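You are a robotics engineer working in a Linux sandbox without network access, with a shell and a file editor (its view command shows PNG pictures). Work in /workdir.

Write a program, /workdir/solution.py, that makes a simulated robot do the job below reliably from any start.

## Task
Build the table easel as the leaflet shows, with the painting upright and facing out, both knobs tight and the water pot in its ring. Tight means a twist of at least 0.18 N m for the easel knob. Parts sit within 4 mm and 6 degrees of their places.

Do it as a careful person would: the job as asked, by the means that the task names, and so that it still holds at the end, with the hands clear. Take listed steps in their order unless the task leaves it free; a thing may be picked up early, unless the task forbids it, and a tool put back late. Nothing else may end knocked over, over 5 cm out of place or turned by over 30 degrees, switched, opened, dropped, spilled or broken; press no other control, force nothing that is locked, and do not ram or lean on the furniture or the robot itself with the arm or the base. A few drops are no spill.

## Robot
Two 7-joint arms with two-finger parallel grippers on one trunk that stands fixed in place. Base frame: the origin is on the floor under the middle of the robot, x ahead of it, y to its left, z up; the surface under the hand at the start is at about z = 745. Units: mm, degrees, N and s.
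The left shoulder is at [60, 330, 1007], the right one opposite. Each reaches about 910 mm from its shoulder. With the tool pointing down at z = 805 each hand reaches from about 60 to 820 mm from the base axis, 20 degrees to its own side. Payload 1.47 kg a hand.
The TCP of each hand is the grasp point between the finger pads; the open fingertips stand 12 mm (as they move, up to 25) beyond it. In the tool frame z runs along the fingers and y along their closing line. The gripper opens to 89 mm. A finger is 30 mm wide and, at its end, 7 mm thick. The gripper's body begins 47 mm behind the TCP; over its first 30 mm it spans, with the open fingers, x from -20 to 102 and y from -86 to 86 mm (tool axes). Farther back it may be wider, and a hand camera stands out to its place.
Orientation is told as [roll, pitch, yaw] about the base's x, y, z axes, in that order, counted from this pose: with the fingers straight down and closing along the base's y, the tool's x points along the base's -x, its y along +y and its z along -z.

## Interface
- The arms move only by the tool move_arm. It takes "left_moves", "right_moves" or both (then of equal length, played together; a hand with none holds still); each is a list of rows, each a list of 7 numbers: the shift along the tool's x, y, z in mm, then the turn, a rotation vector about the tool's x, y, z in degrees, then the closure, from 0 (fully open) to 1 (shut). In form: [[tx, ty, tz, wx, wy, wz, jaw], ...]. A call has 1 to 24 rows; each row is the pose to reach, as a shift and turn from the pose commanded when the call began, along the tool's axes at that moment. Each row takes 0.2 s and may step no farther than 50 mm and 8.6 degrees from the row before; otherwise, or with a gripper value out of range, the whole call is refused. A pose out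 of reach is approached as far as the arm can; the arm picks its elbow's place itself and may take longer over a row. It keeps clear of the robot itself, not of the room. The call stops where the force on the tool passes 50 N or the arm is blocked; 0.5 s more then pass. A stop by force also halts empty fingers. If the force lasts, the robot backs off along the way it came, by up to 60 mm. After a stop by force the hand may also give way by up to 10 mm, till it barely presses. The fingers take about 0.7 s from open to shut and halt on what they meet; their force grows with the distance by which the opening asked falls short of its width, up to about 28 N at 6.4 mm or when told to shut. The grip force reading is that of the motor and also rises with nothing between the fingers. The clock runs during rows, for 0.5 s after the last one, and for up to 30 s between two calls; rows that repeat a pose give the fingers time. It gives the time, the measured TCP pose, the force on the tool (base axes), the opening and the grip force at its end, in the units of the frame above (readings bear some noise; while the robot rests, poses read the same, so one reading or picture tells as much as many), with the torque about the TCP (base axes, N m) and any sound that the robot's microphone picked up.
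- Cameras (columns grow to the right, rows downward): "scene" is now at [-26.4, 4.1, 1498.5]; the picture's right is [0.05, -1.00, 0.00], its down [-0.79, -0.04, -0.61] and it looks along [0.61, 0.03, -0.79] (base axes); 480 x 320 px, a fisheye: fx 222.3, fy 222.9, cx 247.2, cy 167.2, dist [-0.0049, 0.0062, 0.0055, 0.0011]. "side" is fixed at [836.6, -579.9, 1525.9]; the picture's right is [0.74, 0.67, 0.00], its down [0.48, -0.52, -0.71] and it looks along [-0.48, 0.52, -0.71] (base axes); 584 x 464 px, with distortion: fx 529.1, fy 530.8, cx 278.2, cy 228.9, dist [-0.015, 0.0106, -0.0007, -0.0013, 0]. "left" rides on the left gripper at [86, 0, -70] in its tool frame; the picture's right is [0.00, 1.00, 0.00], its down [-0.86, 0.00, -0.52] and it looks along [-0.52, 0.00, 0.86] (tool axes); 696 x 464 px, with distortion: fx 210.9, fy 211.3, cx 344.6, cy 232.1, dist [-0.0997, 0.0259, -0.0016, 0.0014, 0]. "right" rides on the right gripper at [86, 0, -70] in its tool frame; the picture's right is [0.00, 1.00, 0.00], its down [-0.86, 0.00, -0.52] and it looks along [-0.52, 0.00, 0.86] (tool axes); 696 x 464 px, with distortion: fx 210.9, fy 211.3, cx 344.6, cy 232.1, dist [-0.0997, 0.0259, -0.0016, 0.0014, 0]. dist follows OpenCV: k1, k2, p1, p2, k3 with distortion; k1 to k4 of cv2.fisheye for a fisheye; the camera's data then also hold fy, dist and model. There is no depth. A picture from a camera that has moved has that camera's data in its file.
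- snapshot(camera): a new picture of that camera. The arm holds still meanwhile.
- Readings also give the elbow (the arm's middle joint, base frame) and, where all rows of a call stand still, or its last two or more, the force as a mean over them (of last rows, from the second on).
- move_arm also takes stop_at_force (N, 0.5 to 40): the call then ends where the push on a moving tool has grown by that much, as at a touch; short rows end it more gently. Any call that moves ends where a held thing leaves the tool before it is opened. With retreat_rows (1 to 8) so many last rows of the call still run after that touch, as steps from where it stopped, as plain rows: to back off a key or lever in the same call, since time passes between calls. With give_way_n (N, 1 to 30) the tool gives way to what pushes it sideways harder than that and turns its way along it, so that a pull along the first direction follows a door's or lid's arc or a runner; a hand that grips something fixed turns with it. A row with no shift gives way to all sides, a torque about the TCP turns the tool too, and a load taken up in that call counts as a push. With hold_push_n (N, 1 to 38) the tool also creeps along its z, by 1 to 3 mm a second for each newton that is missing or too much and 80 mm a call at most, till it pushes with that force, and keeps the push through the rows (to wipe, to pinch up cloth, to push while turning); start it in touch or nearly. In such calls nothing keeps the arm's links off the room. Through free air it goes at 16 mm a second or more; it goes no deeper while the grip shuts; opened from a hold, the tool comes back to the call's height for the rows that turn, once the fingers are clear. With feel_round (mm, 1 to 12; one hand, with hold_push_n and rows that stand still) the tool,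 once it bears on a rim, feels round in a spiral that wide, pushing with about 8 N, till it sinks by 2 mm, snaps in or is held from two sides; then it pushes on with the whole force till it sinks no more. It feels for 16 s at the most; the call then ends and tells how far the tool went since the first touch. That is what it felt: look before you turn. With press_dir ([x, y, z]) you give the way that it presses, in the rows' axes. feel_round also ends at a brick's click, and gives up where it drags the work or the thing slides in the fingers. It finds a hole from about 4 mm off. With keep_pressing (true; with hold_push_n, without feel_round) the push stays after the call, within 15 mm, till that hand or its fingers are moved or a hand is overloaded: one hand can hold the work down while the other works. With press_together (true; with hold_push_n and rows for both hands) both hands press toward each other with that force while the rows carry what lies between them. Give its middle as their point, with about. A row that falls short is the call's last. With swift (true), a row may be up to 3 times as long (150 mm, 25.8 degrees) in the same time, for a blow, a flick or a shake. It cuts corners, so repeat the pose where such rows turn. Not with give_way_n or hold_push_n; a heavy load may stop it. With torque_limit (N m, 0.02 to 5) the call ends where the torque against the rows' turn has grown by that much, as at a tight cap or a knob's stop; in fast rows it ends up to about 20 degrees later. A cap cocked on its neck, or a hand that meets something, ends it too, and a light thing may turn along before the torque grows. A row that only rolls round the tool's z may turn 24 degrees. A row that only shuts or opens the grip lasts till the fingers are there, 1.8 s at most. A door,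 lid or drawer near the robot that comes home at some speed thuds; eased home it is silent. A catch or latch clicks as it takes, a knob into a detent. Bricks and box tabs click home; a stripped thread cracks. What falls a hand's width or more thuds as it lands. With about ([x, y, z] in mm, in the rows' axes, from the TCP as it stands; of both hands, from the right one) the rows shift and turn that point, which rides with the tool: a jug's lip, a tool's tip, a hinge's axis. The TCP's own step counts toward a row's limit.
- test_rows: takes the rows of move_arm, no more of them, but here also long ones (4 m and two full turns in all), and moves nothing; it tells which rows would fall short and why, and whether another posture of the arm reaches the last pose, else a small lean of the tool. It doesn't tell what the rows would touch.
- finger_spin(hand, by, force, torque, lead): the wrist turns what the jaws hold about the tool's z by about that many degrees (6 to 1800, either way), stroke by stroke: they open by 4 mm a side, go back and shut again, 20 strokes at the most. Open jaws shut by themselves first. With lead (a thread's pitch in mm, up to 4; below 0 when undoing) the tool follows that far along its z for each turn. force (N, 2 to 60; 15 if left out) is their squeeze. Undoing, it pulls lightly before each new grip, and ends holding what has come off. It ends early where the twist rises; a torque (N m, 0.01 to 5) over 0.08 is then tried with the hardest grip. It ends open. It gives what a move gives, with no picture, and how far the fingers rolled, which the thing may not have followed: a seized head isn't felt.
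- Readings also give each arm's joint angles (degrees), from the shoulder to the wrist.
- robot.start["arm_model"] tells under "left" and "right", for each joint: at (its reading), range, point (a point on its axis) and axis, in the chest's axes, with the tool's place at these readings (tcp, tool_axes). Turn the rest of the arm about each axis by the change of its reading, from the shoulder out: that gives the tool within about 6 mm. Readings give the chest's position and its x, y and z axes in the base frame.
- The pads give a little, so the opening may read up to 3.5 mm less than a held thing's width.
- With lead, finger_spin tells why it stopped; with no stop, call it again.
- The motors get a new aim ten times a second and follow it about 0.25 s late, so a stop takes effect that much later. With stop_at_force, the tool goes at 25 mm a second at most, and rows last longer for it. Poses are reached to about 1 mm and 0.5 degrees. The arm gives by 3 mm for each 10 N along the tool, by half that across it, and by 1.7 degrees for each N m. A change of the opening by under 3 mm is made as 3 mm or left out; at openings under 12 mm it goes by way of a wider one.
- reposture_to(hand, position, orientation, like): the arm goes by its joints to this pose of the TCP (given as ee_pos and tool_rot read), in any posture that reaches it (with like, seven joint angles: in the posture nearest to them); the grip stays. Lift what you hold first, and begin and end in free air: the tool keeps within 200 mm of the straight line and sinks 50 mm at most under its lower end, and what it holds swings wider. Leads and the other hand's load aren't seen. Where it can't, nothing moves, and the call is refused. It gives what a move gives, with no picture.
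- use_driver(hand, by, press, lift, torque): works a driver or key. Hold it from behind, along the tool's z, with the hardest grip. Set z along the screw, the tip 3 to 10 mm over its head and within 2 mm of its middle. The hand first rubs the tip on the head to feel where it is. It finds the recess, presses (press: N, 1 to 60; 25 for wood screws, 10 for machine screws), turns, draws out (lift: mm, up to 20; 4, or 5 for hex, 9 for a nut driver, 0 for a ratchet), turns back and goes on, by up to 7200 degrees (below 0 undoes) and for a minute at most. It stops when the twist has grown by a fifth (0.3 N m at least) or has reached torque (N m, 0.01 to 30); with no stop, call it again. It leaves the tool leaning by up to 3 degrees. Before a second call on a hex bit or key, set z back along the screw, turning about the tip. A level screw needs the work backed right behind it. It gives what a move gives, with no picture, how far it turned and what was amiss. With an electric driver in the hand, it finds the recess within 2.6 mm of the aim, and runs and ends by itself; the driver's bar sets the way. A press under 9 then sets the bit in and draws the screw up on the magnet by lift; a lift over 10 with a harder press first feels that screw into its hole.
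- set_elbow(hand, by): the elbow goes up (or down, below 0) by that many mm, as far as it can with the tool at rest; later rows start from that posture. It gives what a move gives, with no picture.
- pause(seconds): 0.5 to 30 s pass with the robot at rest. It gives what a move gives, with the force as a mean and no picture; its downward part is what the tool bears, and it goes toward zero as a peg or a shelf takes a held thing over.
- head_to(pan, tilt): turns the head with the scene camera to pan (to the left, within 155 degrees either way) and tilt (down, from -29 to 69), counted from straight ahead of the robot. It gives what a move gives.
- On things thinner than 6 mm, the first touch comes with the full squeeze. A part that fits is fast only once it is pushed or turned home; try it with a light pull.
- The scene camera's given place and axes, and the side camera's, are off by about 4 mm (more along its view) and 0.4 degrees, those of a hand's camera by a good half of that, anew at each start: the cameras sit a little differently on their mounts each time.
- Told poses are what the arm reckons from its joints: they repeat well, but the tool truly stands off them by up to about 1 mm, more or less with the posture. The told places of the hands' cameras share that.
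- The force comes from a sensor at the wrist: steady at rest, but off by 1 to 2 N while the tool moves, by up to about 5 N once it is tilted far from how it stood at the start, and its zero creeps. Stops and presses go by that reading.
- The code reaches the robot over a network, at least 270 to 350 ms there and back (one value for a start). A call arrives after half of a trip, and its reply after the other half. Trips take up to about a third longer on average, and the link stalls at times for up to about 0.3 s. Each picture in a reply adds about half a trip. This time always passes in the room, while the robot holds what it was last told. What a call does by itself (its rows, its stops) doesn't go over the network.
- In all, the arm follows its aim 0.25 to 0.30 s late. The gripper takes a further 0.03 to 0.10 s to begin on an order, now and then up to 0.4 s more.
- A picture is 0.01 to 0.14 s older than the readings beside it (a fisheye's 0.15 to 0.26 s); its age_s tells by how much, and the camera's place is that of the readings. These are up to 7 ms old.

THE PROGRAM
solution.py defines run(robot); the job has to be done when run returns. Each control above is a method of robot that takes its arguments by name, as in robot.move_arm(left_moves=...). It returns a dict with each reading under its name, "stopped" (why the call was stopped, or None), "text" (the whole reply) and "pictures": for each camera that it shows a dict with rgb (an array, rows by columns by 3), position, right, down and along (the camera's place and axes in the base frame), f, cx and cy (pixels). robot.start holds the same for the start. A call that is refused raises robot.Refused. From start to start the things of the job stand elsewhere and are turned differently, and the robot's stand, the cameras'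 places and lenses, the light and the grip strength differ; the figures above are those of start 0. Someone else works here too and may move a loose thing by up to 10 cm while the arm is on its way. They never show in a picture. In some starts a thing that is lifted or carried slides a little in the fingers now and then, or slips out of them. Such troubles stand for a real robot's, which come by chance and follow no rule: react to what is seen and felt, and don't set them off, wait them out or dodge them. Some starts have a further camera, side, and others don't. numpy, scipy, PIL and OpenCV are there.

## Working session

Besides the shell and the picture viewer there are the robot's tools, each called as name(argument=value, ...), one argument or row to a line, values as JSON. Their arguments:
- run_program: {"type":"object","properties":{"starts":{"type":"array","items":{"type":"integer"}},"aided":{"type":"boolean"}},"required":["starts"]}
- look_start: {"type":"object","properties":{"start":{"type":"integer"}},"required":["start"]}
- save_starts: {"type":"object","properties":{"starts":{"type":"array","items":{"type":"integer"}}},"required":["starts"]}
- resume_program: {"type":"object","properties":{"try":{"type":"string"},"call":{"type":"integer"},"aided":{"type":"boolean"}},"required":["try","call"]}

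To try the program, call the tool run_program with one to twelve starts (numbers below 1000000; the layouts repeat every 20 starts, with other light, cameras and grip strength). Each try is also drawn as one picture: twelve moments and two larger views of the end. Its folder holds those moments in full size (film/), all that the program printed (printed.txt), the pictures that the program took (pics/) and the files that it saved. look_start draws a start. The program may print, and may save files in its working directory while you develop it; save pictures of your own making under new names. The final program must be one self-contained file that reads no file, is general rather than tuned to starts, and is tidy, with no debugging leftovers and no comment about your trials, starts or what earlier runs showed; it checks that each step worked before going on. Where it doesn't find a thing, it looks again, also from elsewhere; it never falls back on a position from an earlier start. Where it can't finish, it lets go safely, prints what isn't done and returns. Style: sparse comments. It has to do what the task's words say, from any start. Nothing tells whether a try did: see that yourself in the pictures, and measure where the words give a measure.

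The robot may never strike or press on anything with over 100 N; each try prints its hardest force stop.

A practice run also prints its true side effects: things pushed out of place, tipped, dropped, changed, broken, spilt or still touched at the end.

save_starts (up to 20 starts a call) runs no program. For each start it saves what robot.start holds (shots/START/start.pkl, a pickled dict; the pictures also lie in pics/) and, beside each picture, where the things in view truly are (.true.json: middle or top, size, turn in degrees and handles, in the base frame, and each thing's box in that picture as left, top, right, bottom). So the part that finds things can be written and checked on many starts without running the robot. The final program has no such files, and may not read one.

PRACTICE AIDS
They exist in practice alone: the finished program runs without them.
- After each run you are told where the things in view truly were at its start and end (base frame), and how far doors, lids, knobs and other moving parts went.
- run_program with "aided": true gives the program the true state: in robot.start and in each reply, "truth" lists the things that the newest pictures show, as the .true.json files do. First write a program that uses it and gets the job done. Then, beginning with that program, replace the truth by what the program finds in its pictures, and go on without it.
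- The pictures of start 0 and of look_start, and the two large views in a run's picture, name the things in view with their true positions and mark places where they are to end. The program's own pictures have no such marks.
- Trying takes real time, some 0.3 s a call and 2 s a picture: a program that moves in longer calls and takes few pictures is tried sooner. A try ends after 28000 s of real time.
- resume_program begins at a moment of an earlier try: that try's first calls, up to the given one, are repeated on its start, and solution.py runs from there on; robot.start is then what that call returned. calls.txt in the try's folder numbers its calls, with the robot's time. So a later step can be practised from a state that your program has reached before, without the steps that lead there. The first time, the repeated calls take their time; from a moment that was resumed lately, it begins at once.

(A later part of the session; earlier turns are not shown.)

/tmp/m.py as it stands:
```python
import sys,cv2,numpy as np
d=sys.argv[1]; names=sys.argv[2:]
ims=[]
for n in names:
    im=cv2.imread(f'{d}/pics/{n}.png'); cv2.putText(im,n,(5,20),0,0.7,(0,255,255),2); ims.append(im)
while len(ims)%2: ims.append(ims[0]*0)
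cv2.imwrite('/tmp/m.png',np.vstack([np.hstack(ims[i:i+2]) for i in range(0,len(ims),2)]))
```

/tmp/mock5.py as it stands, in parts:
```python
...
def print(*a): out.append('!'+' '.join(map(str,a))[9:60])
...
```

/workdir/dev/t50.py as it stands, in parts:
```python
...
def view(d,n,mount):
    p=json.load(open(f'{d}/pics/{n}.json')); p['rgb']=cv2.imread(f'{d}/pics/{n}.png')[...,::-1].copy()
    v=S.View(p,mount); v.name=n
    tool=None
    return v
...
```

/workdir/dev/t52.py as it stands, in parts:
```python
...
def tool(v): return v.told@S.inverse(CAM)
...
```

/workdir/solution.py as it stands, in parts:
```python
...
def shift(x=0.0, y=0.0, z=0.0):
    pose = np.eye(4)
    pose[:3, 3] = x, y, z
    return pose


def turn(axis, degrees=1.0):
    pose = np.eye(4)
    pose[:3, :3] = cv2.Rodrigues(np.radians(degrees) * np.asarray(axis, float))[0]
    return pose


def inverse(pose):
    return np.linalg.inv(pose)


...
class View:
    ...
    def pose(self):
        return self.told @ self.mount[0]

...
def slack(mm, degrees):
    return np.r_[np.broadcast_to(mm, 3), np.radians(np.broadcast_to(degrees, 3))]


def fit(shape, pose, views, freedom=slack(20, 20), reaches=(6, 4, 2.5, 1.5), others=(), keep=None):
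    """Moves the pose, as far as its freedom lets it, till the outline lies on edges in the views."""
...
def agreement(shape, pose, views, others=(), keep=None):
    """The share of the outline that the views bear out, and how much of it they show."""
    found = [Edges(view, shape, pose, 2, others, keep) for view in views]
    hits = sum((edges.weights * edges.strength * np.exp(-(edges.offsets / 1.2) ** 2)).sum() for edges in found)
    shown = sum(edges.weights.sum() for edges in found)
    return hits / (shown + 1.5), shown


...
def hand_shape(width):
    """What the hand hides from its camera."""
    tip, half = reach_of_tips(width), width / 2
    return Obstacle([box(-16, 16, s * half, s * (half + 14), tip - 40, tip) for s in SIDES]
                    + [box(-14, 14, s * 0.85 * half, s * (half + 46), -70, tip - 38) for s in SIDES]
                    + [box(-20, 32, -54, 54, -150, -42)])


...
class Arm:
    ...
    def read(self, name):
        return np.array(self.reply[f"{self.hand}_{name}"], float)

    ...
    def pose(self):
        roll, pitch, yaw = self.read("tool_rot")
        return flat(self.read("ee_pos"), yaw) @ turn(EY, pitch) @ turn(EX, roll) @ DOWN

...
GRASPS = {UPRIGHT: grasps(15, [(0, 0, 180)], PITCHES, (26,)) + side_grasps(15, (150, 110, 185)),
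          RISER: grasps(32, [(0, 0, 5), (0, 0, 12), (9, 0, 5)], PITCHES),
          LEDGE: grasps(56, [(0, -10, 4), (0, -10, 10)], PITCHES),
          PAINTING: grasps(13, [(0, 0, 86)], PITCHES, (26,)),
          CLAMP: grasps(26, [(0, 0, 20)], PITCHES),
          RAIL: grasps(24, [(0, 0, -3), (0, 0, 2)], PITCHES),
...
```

View /tmp/m.png

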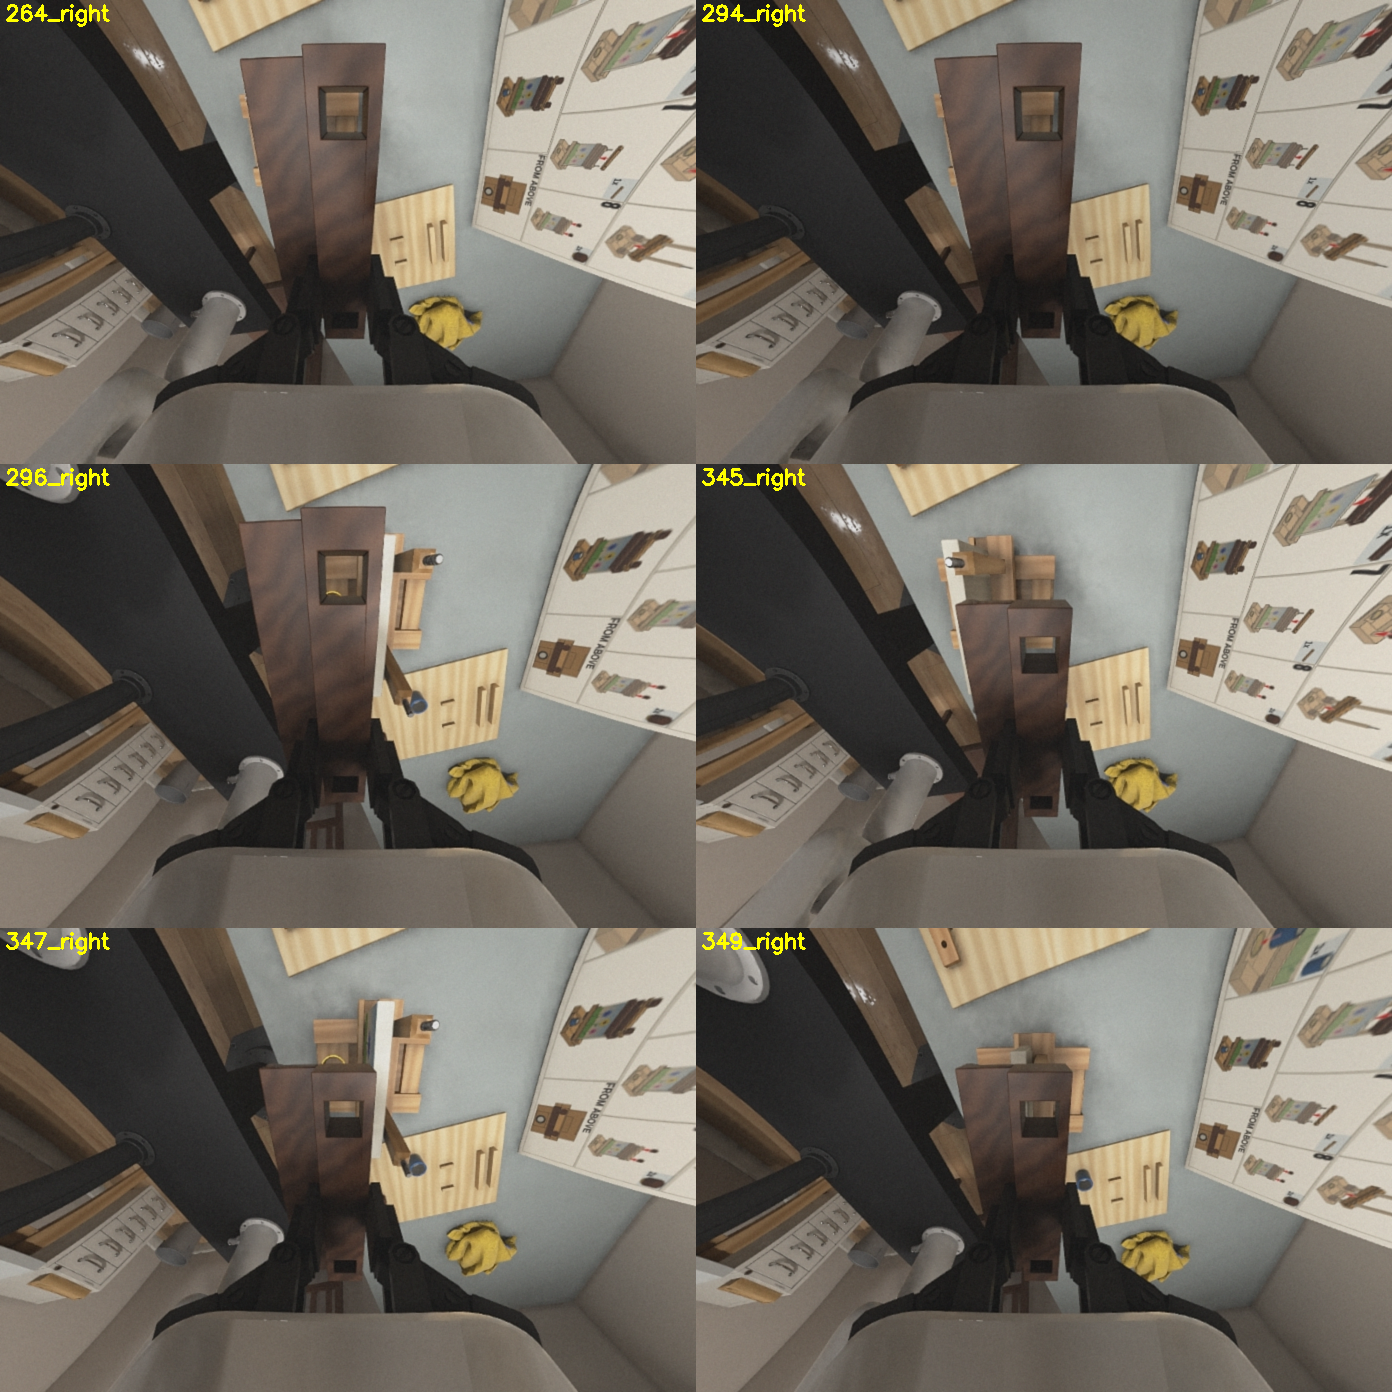

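```bash
cd /workdir; python3 /tmp/m.py runs/043_start364 249_right 251_right 253_right 255_right; cat > dev/t54.py <<'E'
exec(open('/workdir/dev/t52.py').read().split("print(S.GRASPS")[0])
def V(n): return view(d,f'{n:03d}_right',mount)
t=tool(V(260)); p=t@S.inverse(S.GRASPS[S.CLAMP][0].pose@S.turn(S.EZ,180))
for n in (251,253,255,260):
    v=V(n); out=[]
    H=[(S.hand_shape(26 if n==260 else 46 if n==255 else 88),tool(v))]
    for flip in (0,180):
      p=t@S.turn(S.EZ,flip)@S.inverse(S.GRASPS[S.CLAMP][0].pose)
      for dx in range(-60,61,6):
        q=S.fit(S.CLAMP,p@S.shift(dx),[v],S.slack([3,1,1],1),(6,4,2.5,1.5),H)
        out.append((round(S.agreement(S.CLAMP,q,[v],H)[0],2),flip,(S.inverse(p)@q)[:3,3].round(1).tolist()))
    print(n,sorted(out)[::-1][:3],[o for o in out if abs(o[2][0])<3.1])
E
python3 dev/t54.py; sed -n 386,487p solution.py; sed -n 596,686p solution.py
```

```text
['034_right', '037_right', '039_right', '042_right', '044_right'] [447.28  11.78 743.9 ] -105.20106786196544 [ 0.48 -0.17 -1.48  0.   -0.   -0.  ]
251 [(np.float64(0.66), 0, [-0.0, -0.6, -0.2]), (np.float64(0.66), 0, [-0.2, -0.6, -0.0]), (np.float64(0.66), 0, [-0.3, -0.5, 0.1])] [(np.float64(0.66), 0, [-0.3, -0.5, 0.1]), (np.float64(0.66), 0, [-0.2, -0.6, -0.0]), (np.float64(0.66), 0, [-0.0, -0.6, -0.2]), (np.float64(0.39), 180, [0.2, 0.2, -0.1]), (np.float64(0.38), 180, [0.5, 0.2, 0.1])]
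253 [(np.float64(0.91), 0, [-0.6, -0.5, -0.0]), (np.float64(0.91), 0, [-0.6, -0.5, 0.0]), (np.float64(0.91), 0, [-0.7, -0.5, 0.1])] [(np.float64(0.91), 0, [-0.7, -0.5, 0.1]), (np.float64(0.91), 0, [-0.6, -0.5, 0.0]), (np.float64(0.91), 0, [-0.6, -0.5, -0.0]), (np.float64(0.55), 180, [0.6, 0.0, -0.2]), (np.float64(0.55), 180, [0.7, 0.1, -0.1])]
255 [(np.float64(0.75), 0, [0.0, -0.7, 0.2]), (np.float64(0.67), 0, [-0.8, -0.6, 0.6]), (np.float64(0.63), 0, [1.4, -0.9, -0.6])] [(np.float64(0.67), 0, [-0.8, -0.6, 0.6]), (np.float64(0.75), 0, [0.0, -0.7, 0.2]), (np.float64(0.63), 0, [1.4, -0.9, -0.6]), (np.float64(0.42), 180, [-2.5, 0.3, -1.5]), (np.float64(0.54), 180, [-0.1, 0.5, -0.1]), (np.float64(0.45), 180, [0.8, 0.4, 0.2])]
260 [(np.float64(0.75), 0, [-30.2, -0.1, 0.3]), (np.float64(0.56), 0, [-58.5, -0.3, 0.0]), (np.float64(0.55), 0, [-19.1, -0.6, -0.7])] [(np.float64(0.52), 0, [-1.8, -0.3, -0.0]), (np.float64(0.35), 180, [1.5, 0.0, -0.4])]

class Edges:
    """Where a view shows edges near the outline of a shape at a pose."""

    def __init__(self, view, shape, pose, reach, others=(), keep=None):
        points, tangents = shape.outline(apply(inverse(pose), view.eye))
        shown = view.shows(apply(pose, points), others)
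        points, tangents = points[shown], tangents[shown]
        pixels = view.project(apply(pose, points))
        along = view.project(apply(pose, points + tangents)) - pixels
        normals = unit(along)[:, ::-1] * [1, -1]
        stretch = np.maximum(0.6 * shape.spacing * length(along), 1.0)
        pairs = KDTree(pixels).query_pairs(2 * reach + 5, output_type="ndarray")
        i, j = np.r_[pairs, pairs[:, ::-1]].T
        apart = ((pixels[j] - pixels[i]) * normals[i]).sum(1)
        beside = ((np.abs(((pixels[j] - pixels[i]) * unit(along)[i]).sum(1)) < stretch[j])
                  & (np.abs((normals[i] * normals[j]).sum(1)) > 0.8)
                  & (length(np.cross(points[j] - points[i], tangents[i])) > 1.4))
        above, below = room = np.full((2, len(points)), 99.0)
        np.minimum.at(room, ((apart[beside] < 0).astype(int), i[beside]), np.abs(apart[beside]))
        chosen = (np.maximum(above, below) > 2.5) & (True if keep is None else keep(points))
        self.view, self.points, self.normals = view, points[chosen], normals[chosen]
        self.weights = (np.clip(shape.spacing * length(along) / 3, 0, 1)
                        * np.clip(np.minimum(above, below) / 3.5, 0.4, 1) ** 3)[chosen]
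        self.found, self.offsets, self.strength = pixels[chosen], np.zeros(chosen.sum()), np.zeros(chosen.sum())
        if chosen.any():
            self.search(reach, above[chosen], below[chosen])

    def search(self, reach, above, below):
        steps = np.arange(-np.ceil(reach) - 1.5, np.ceil(reach) + 1.6, 0.5)
        sideways = self.normals[:, ::-1] * [1, -1]
        grid = (self.found[:, None, None] + steps[:, None, None] * self.normals[:, None, None]
                + np.array([-1.3, 0, 1.3])[:, None] * sideways[:, None, None])
        colours = self.view.sample(grid)
        profile = colours.mean(2)
        slope, level = step_between(profile[:, :-2], profile[:, 2:])
        slant = np.sqrt(((colours[:, 2:-2, 2] - colours[:, 2:-2, 0]) ** 2).mean(2)) / 2.6
        before, here, after, steps = slope[:, :-2], slope[:, 1:-1], slope[:, 2:], steps[2:-2]
        contrast = np.maximum(here - slant - 0.7, 0) / level[:, 1:-1]
        strength = contrast ** 2 / (contrast ** 2 + 0.04 ** 2) * ((here >= before) & (here > after))
        own = (steps < np.maximum(0.6 * above, 1.5)[:, None]) & (-steps < np.maximum(0.6 * below, 1.5)[:, None])
        merit = strength * contrast ** 0.3 * np.exp(-(steps / reach) ** 2) * np.where(own, 1, 0.4)
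        best = np.arange(len(merit)), merit.argmax(1)
        bend = np.minimum(before[best] - 2 * here[best] + after[best], -1e-6)
        self.offsets = steps[best[1]] + np.clip(0.25 * (before[best] - after[best]) / bend, -0.3, 0.3)
        self.strength = strength[best]
        self.found = self.found + self.offsets[:, None] * self.normals

    def misses(self, pose):
        """How far each found edge lies from its place (pixels), and how that changes with a shift of its point."""
        world = apply(pose, self.points)
        pixels = self.view.project(world)
        gradient = ((self.view.project(world[:, None] + 0.1 * np.eye(3)) - pixels[:, None]) * self.normals[:, None])
        return ((self.found - pixels) * self.normals).sum(1), world, gradient.sum(2) * 10


def leverage(pose, points, gradient):
    """Gradients by a shift of the points, turned into gradients by a twist of the pose."""
    rotation = pose[:3, :3]
    return np.c_[gradient @ rotation, np.cross(points - pose[:3, 3], gradient) @ rotation]


def slack(mm, degrees):
    return np.r_[np.broadcast_to(mm, 3), np.radians(np.broadcast_to(degrees, 3))]


def fit(shape, pose, views, freedom=slack(20, 20), reaches=(6, 4, 2.5, 1.5), others=(), keep=None):
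    """Moves the pose, as far as its freedom lets it, till the outline lies on edges in the views."""
    prior = pose
    for reach in reaches:
        found = [Edges(view, shape, pose, reach, others, keep) for view in views]
        for _ in range(3):
            normal, pull = np.diag(freedom ** -2.0), -untwist(inverse(prior) @ pose) / freedom ** 2
            for edges in found:
                miss, world, gradient = edges.misses(pose)
                rows = leverage(pose, world, gradient)
                weights = edges.weights * edges.strength / (1 + (miss / (0.4 * reach)) ** 2) ** 2
                normal, pull = normal + rows.T @ (weights[:, None] * rows), pull + rows.T @ (weights * miss)
            pose = pose @ twist(np.linalg.solve(normal, pull))
    return pose


def sweep(shape, poses, views, others=(), keep=None):
    """That one of many poses, all near the first, which lays the outline on the clearest edges."""
    poses, scores = np.asarray(poses), np.zeros(len(poses))
    for edges in (Edges(view, shape, poses[0], 1, others, keep) for view in views):
        if len(edges.points):
            pixels = edges.view.project(edges.points @ poses[:, :3, :3].mT + poses[:, None, :3, 3])
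            slope, level = step_between(*(edges.view.sample(pixels + side * edges.normals) for side in (-1, 1)))
            scores += (slope / (slope + 0.15 * level)) @ edges.weights
    return poses[scores.argmax()]


def agreement(shape, pose, views, others=(), keep=None):
    """The share of the outline that the views bear out, and how much of it they show."""
    found = [Edges(view, shape, pose, 2, others, keep) for view in views]
    hits = sum((edges.weights * edges.strength * np.exp(-(edges.offsets / 1.2) ** 2)).sum() for edges in found)
    shown = sum(edges.weights.sum() for edges in found)
    return hits / (shown + 1.5), shown


# ---------------------------------------------------------------- the kit (origins on the underside, front is -y)
def nearest_views(views, point, count):
    showing = [view for view in views if view.shows(point[None])[0]]
    return sorted(showing, key=lambda view: length(view.eye - point))[:count]


def overlap(kind, pose, thing):
    return (gap_to(thing.kind.hull, apply(inverse(thing.pose) @ pose, kind.cells)) < 1).mean()


def outlines(things):
    return [(thing.kind, thing.pose) for thing in things]


def at_ends(points):
    """The foot and the stud are all that tells a lying upright from other long edges."""
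    return np.abs(points[:, 2] - 105) > 104


def likeness(kind, pose, views, others=()):
    """How like the thing the views look there (0 to 1), and the weight of the evidence for just this pose."""
    share, shown = agreement(kind, pose, views, others)
    if kind is UPRIGHT and tilt_of(pose) > 30:
        share *= 0.5 + 0.5 * ramp(agreement(kind, pose, views, others, at_ends)[0], 0.2, 0.6)
    matches = np.concatenate([view.match(colour, apply(pose, points)) for view in views
                              for colour, points in kind.painted(apply(inverse(pose), view.eye))] + [[0.3]])
    return share * (0.3 + 0.7 * matches.mean()), shown * (share - 0.35) + 2 * (matches - 0.3).sum() * (
        not isinstance(kind.paint, int))


def best_fit(kind, poses, views, others, freedom=slack(5, 6)):
    poses = [fit(kind, pose, views, freedom, (4, 2.5, 1.5), others) for pose in poses]
    rated = np.array([likeness(kind, pose, views, others) for pose in poses])
    best = rated[:, 1].argmax()
    return Thing(kind, poses[best], rated[best, 0])


def levelled(thing, views, others, rests=()):
    """The thing lying level, as it is or in one of the rests, unless the views clearly show that it leans."""
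    kind, up = thing.kind, thing.pose[:3, np.abs(thing.pose[2, :3]).argmax()]
    poses = [about(thing.middle, aligning(up, np.sign(up[2]) * EZ)) @ thing.pose]
    poses += [flat(thing.middle + z * EZ, yaw) @ rest @ shift(*-kind.middle)
              for rest in rests for yaw in np.arange(0, kind.period(rest), 30) for z in (-2, 3)]
    poses = [fit(kind, pose, views, slack(5, 0.05 + 8 * np.abs(pose[2, :3])), (4, 2.5), others) for pose in poses]
    level = best_fit(kind, poses, views, others, slack(3, 0.1))
    return level if level.merit > 0.9 * thing.merit else thing


def polish(thing, views, others):
    """Fits from the thing's pose and from a little beside it, till that leads nowhere else."""
    kind, fallen, nudges = thing.kind, thing.fallen, [np.eye(4)]
    for axis, side in itertools.product(np.eye(3), SIDES):
        lever = length(np.cross(kind.points - kind.middle, axis)).max()
        nudges += [shift(*8 * side * axis), about(kind.middle, turn(axis, side * min(400 / lever, 28)))]
    sight = unit(thing.middle - np.mean([view.eye for view in views], axis=0))
    starts = [shift(*depth * sight) @ thing.pose for depth in (0, -20, -10, 10, 20)]
    vertical = np.eye(3)[np.abs(thing.pose[2, :3]).argmax()]
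    reverse = about(kind.middle, turn(vertical, kind.period(thing.pose) / 2))
    rolls = [about(kind.middle, turn(EX, angle) @ turn(EZ, end)) for angle in range(0, 360, 45) for end in (0, 180)
             if fallen and kind in (LEDGE, CLAMP, RAIL)]
    thing = best_fit(kind, starts + [thing.pose @ reverse], views, others)
    for _ in range(4):
        starts = [thing.pose @ nudge for nudge in nudges]
        while rolls:
            starts.append(fit(kind, thing.pose @ rolls.pop(), views, slack(6, 8), (10, 6), others))
        if kind is UPRIGHT and tilt_of(thing.pose) > 30:
            starts += [sweep(kind, [pose @ shift(z=first + i / 2) for i in range(80)], views, others, at_ends)
                       for pose in (thing.pose, thing.pose @ reverse) for first in range(-100, 100, 40)]
        before, thing = thing, best_fit(kind, starts, views, others)
        if thing.merit < before.merit + 0.01:
            break
    thing = levelled(thing, views, others, kind.rests if kind.fold == ROUND else ())
    return Thing(kind, thing.pose, thing.merit, fallen)


def has_room(thing, others):
    return (thing.kind.lowest(thing.pose) > TABLE - 12
            and all(overlap(thing.kind, thing.pose, other) < 0.15 for other in others if isinstance(other.kind, Kind)))


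def borrows_edges(thing, views, others):
    """Whether much of the thing's outline only lies on the outlines of other things."""
    def pixels(view, part):
        points = apply(part.pose, part.kind.outline(apply(inverse(part.pose), view.eye))[0])
        return view.project(points[view.shows(points)])

    shared = [[False]]
    for view in views:
        taken = [pixels(view, other) for other in others if isinstance(other.kind, Kind)] + [[(0, 0)]]
        shared.append(KDTree(np.concatenate(taken)).query(pixels(view, thing))[0] < 1.8)
    return np.concatenate(shared).mean() > 0.44
```

View /tmp/m.png

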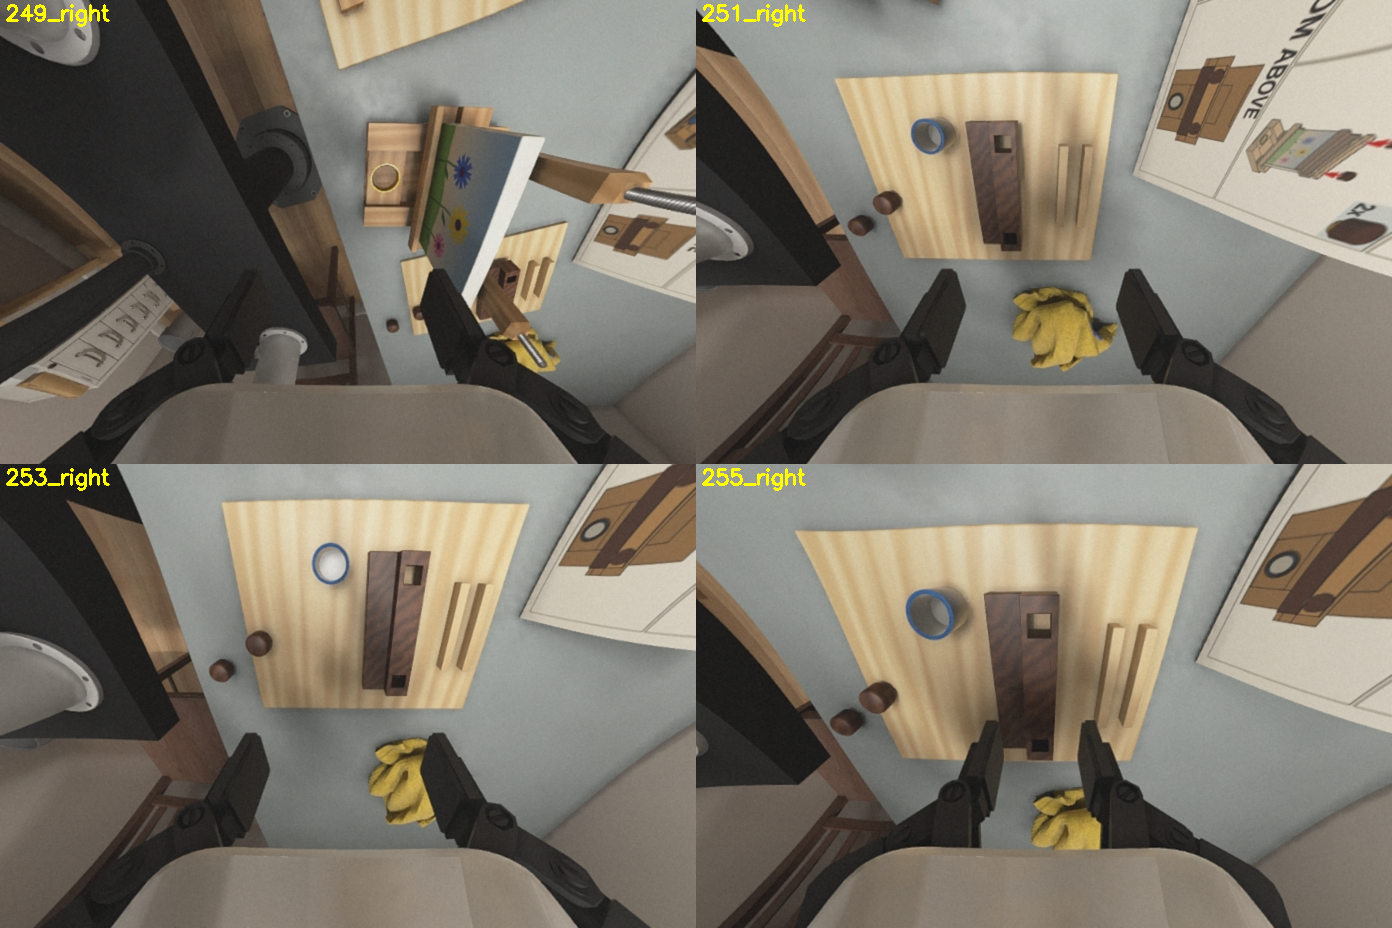

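```bash
cd /workdir; python3 /tmp/m.py runs/043_start360 156_left 160_left 163_left 170_left 173_left 175_left; ls runs/*/tape.pkl | wc -l; ls runs/*/tape.pkl | tr '\n' ' '; cat dev/rp.py
```

```text
38
runs/014_start1/tape.pkl runs/015_start16/tape.pkl runs/016_start25/tape.pkl runs/017_start20/tape.pkl runs/018_start25/tape.pkl runs/019_start25/tape.pkl runs/020_start46/tape.pkl runs/020_start48/tape.pkl runs/020_start49/tape.pkl runs/021_start40/tape.pkl runs/021_start54/tape.pkl runs/025_start111/tape.pkl runs/026_start111/tape.pkl runs/032_start120/tape.pkl runs/032_start200/tape.pkl runs/032_start201/tape.pkl runs/032_start203/tape.pkl runs/032_start205/tape.pkl runs/032_start207/tape.pkl runs/032_start221/tape.pkl runs/033_start201/tape.pkl runs/037_start302/tape.pkl runs/037_start304/tape.pkl runs/037_start306/tape.pkl runs/037_start310/tape.pkl runs/037_start314/tape.pkl runs/037_start315/tape.pkl runs/037_start317/tape.pkl runs/037_start319/tape.pkl runs/038_start317/tape.pkl runs/042_start332/tape.pkl runs/042_start343/tape.pkl runs/042_start344/tape.pkl runs/042_start345/tape.pkl runs/042_start347/tape.pkl runs/042_start349/tape.pkl runs/042_start352/tape.pkl runs/042_start354/tape.pkl import sys,pickle,cv2,warnings,os; warnings.simplefilter('ignore')
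r=sys.argv[1]; a,b=r.split('_'); d=f'/workdir/runs/{int(a):03d}_start{b}'
exec(open(d+'/solution.py').read().split('# ======== dev harness')[0])
f=open(d+'/tape.pkl','rb'); N=[-1]; TRUTH=[None]
def nxt():
    n,k,q=pickle.load(f); N[0]+=1
    for p in q['pictures'].values(): p['png']=p['rgb']; p['rgb']=cv2.imdecode(p['rgb'],1)
    if n=='snapshot': TRUTH[0]=q.get('truth')
    return n,q
class R:
    class Refused(Exception): pass
    start=nxt()[1]
    def __getattr__(s,name):
        def call(**k):
            n,q=nxt(); assert n==name,(n,name,N); return q
        return call
_vi=View.__init__
def vi(s,p,m): _vi(s,p,m); s.pic={k:v for k,v in p.items() if k!='rgb'}; s.truth=TRUTH[0]; s.n=N[0]
View.__init__=vi
def sh(k): return k.name if isinstance(k,Kind) else k.hull
def pv(v): return dict(pic=v.pic,mount=v.mount[0],blockers=[(sh(k),p,m) for k,p,m in v.blockers],truth=v.truth,n=v.n)
OUT=[]
_look=Arm.look; LAST=[0]
def look(s,*a):
    h,sg=s.hold,s.sighting; v=_look(s,*a); LAST[0]=v
    if s.load: OUT.append(dict(t='held',r=r,kind=s.load.kind.name,view=pv(v),tool=s.pose,hold=h,after=s.hold,first=s.first,sighting=sg,width=s.read('width')))
    return v
Arm.look=look
_take=Arm.take
def take(s,t,h,o):
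    _take(s,t,h,o); s.first=h; OUT.append(dict(t='take',r=r,kind=t.kind.name,view=pv(LAST[0]),tool=s.pose,hold=h,first=h,sighting=s.sighting,width=s.read('width'),others=[(sh(k),p) for k,p in o]))
Arm.take=take
_loc=Bench.locate
def loc(s,arm,t,yaw):
    p,fl=t.pose,t.fallen; vs=_loc(s,arm,t,yaw); OUT.append(dict(t='loc',r=r,kind=t.kind.name,views=[pv(v) for v in vs],before=p,pose=t.pose,merit=t.merit,fallen=fl,others=[(sh(x.kind),x.pose) for x in s.standing(t)])); return vs
Bench.locate=loc
_ts=Bench.take_stock; C=[0]
def ts(*a,**k):
    C[0]+=1; assert C[0]<6; return _ts(*a,**k)
Bench.take_stock=ts
print=lambda *a:0
try: run(R())
except (EOFError,AssertionError) as e: sys.stderr.write(repr(e))
pickle.dump(OUT,open(f'/tmp/rp_{r}.pkl','wb')); sys.stderr.write(f'{r} {N} {len(OUT)}\n')
```

View /tmp/m.png

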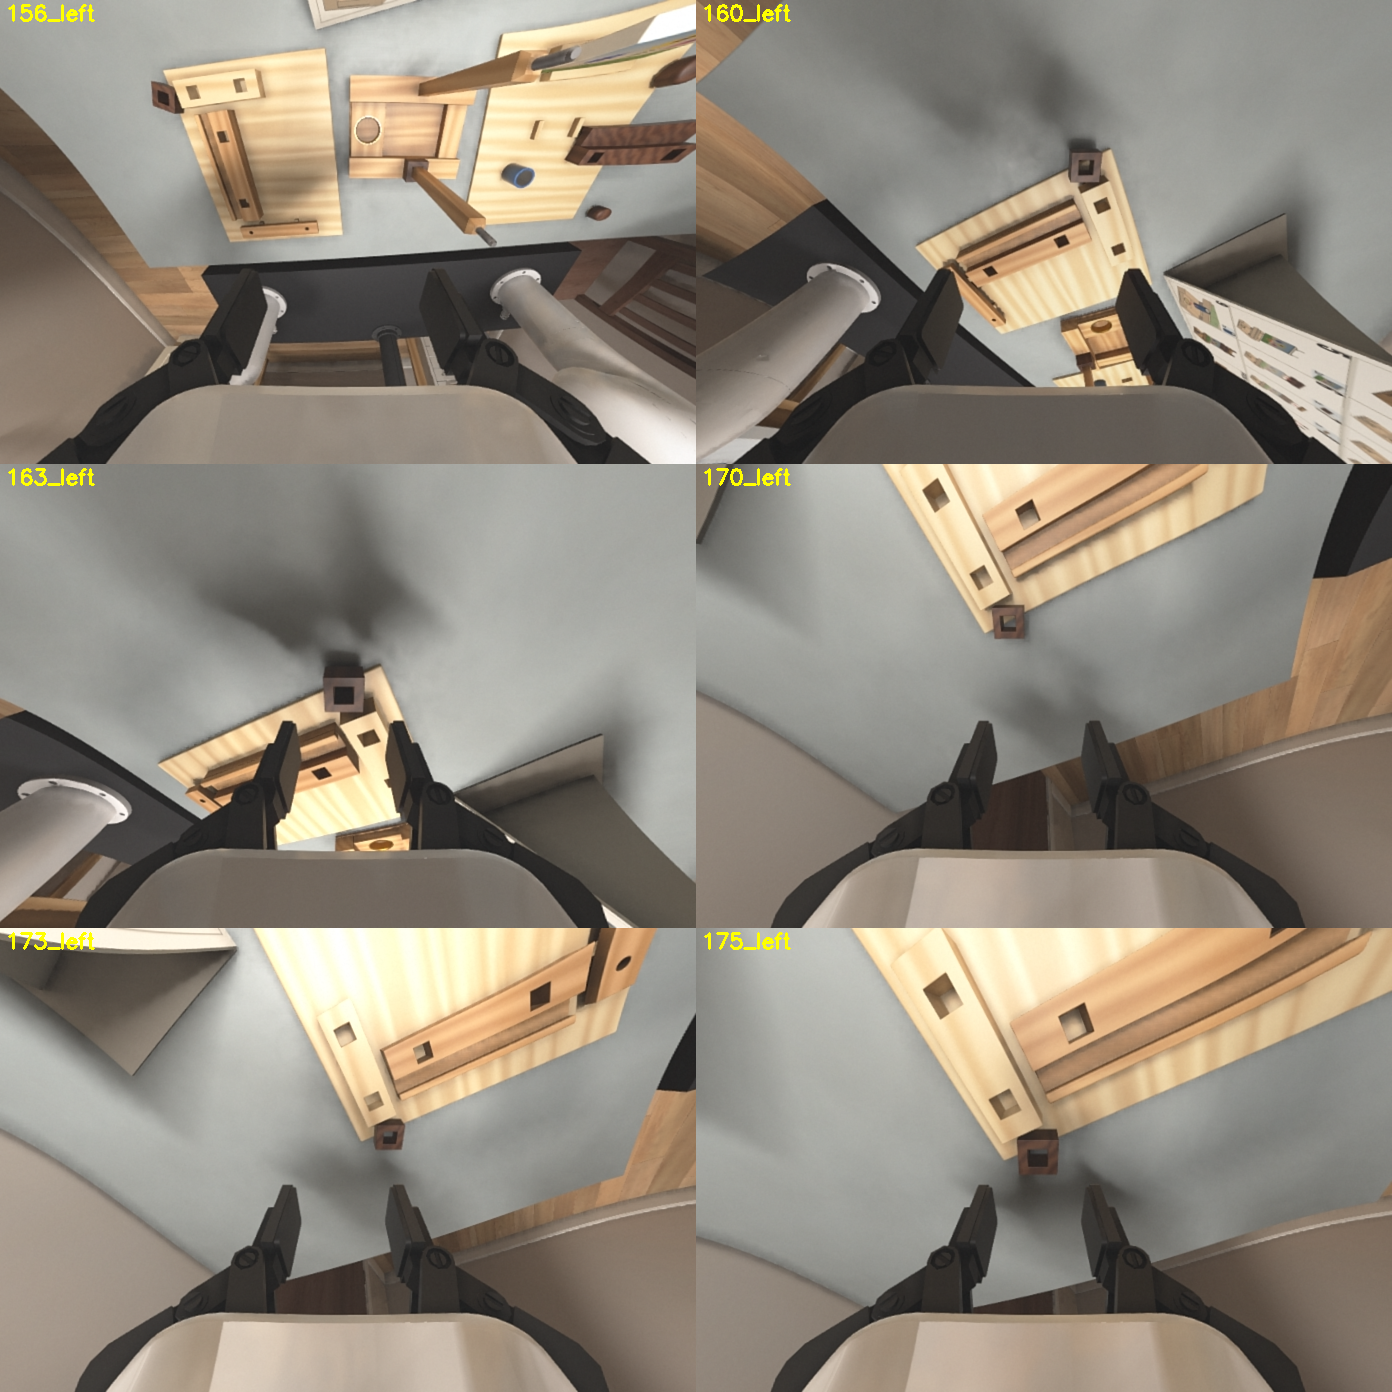

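```bash
cd /workdir; cp -r dev/src dev/src_v6; sed -i 's/    _take(s,t,h,o); s.first=h; \(OUT.append.*\)$/    c=_take(s,t,h,o); s.first=h; \1; OUT[-1]["merit"]=t.merit; return c/' dev/rp.py; grep -n "_take(s" dev/rp.py | cut -c1-80; df -h /tmp | tail -1; time (echo 32_120 32_200 32_201 32_203 32_205 32_207 32_221 37_302 37_304 37_306 37_310 37_314 37_315 37_317 | tr ' ' '\n' | timeout 560 xargs -P2 -n1 python3 dev/rp.py 2>&1 | tail -20)
```

```text
31:    c=_take(s,t,h,o); s.first=h; OUT.append(dict(t='take',r=r,kind=t.kind.nam
/dev/vda        252G  7.6G   74G  10% /
32_200 [509] 63
AssertionError()32_120 [599] 63
32_203 [603] 72
32_201 [760] 77
32_205 [531] 62
32_207 [521] 62
32_221 [527] 64
37_302 [598] 69
real	9m20.032s
user	17m36.445s
sys	0m3.259s
```

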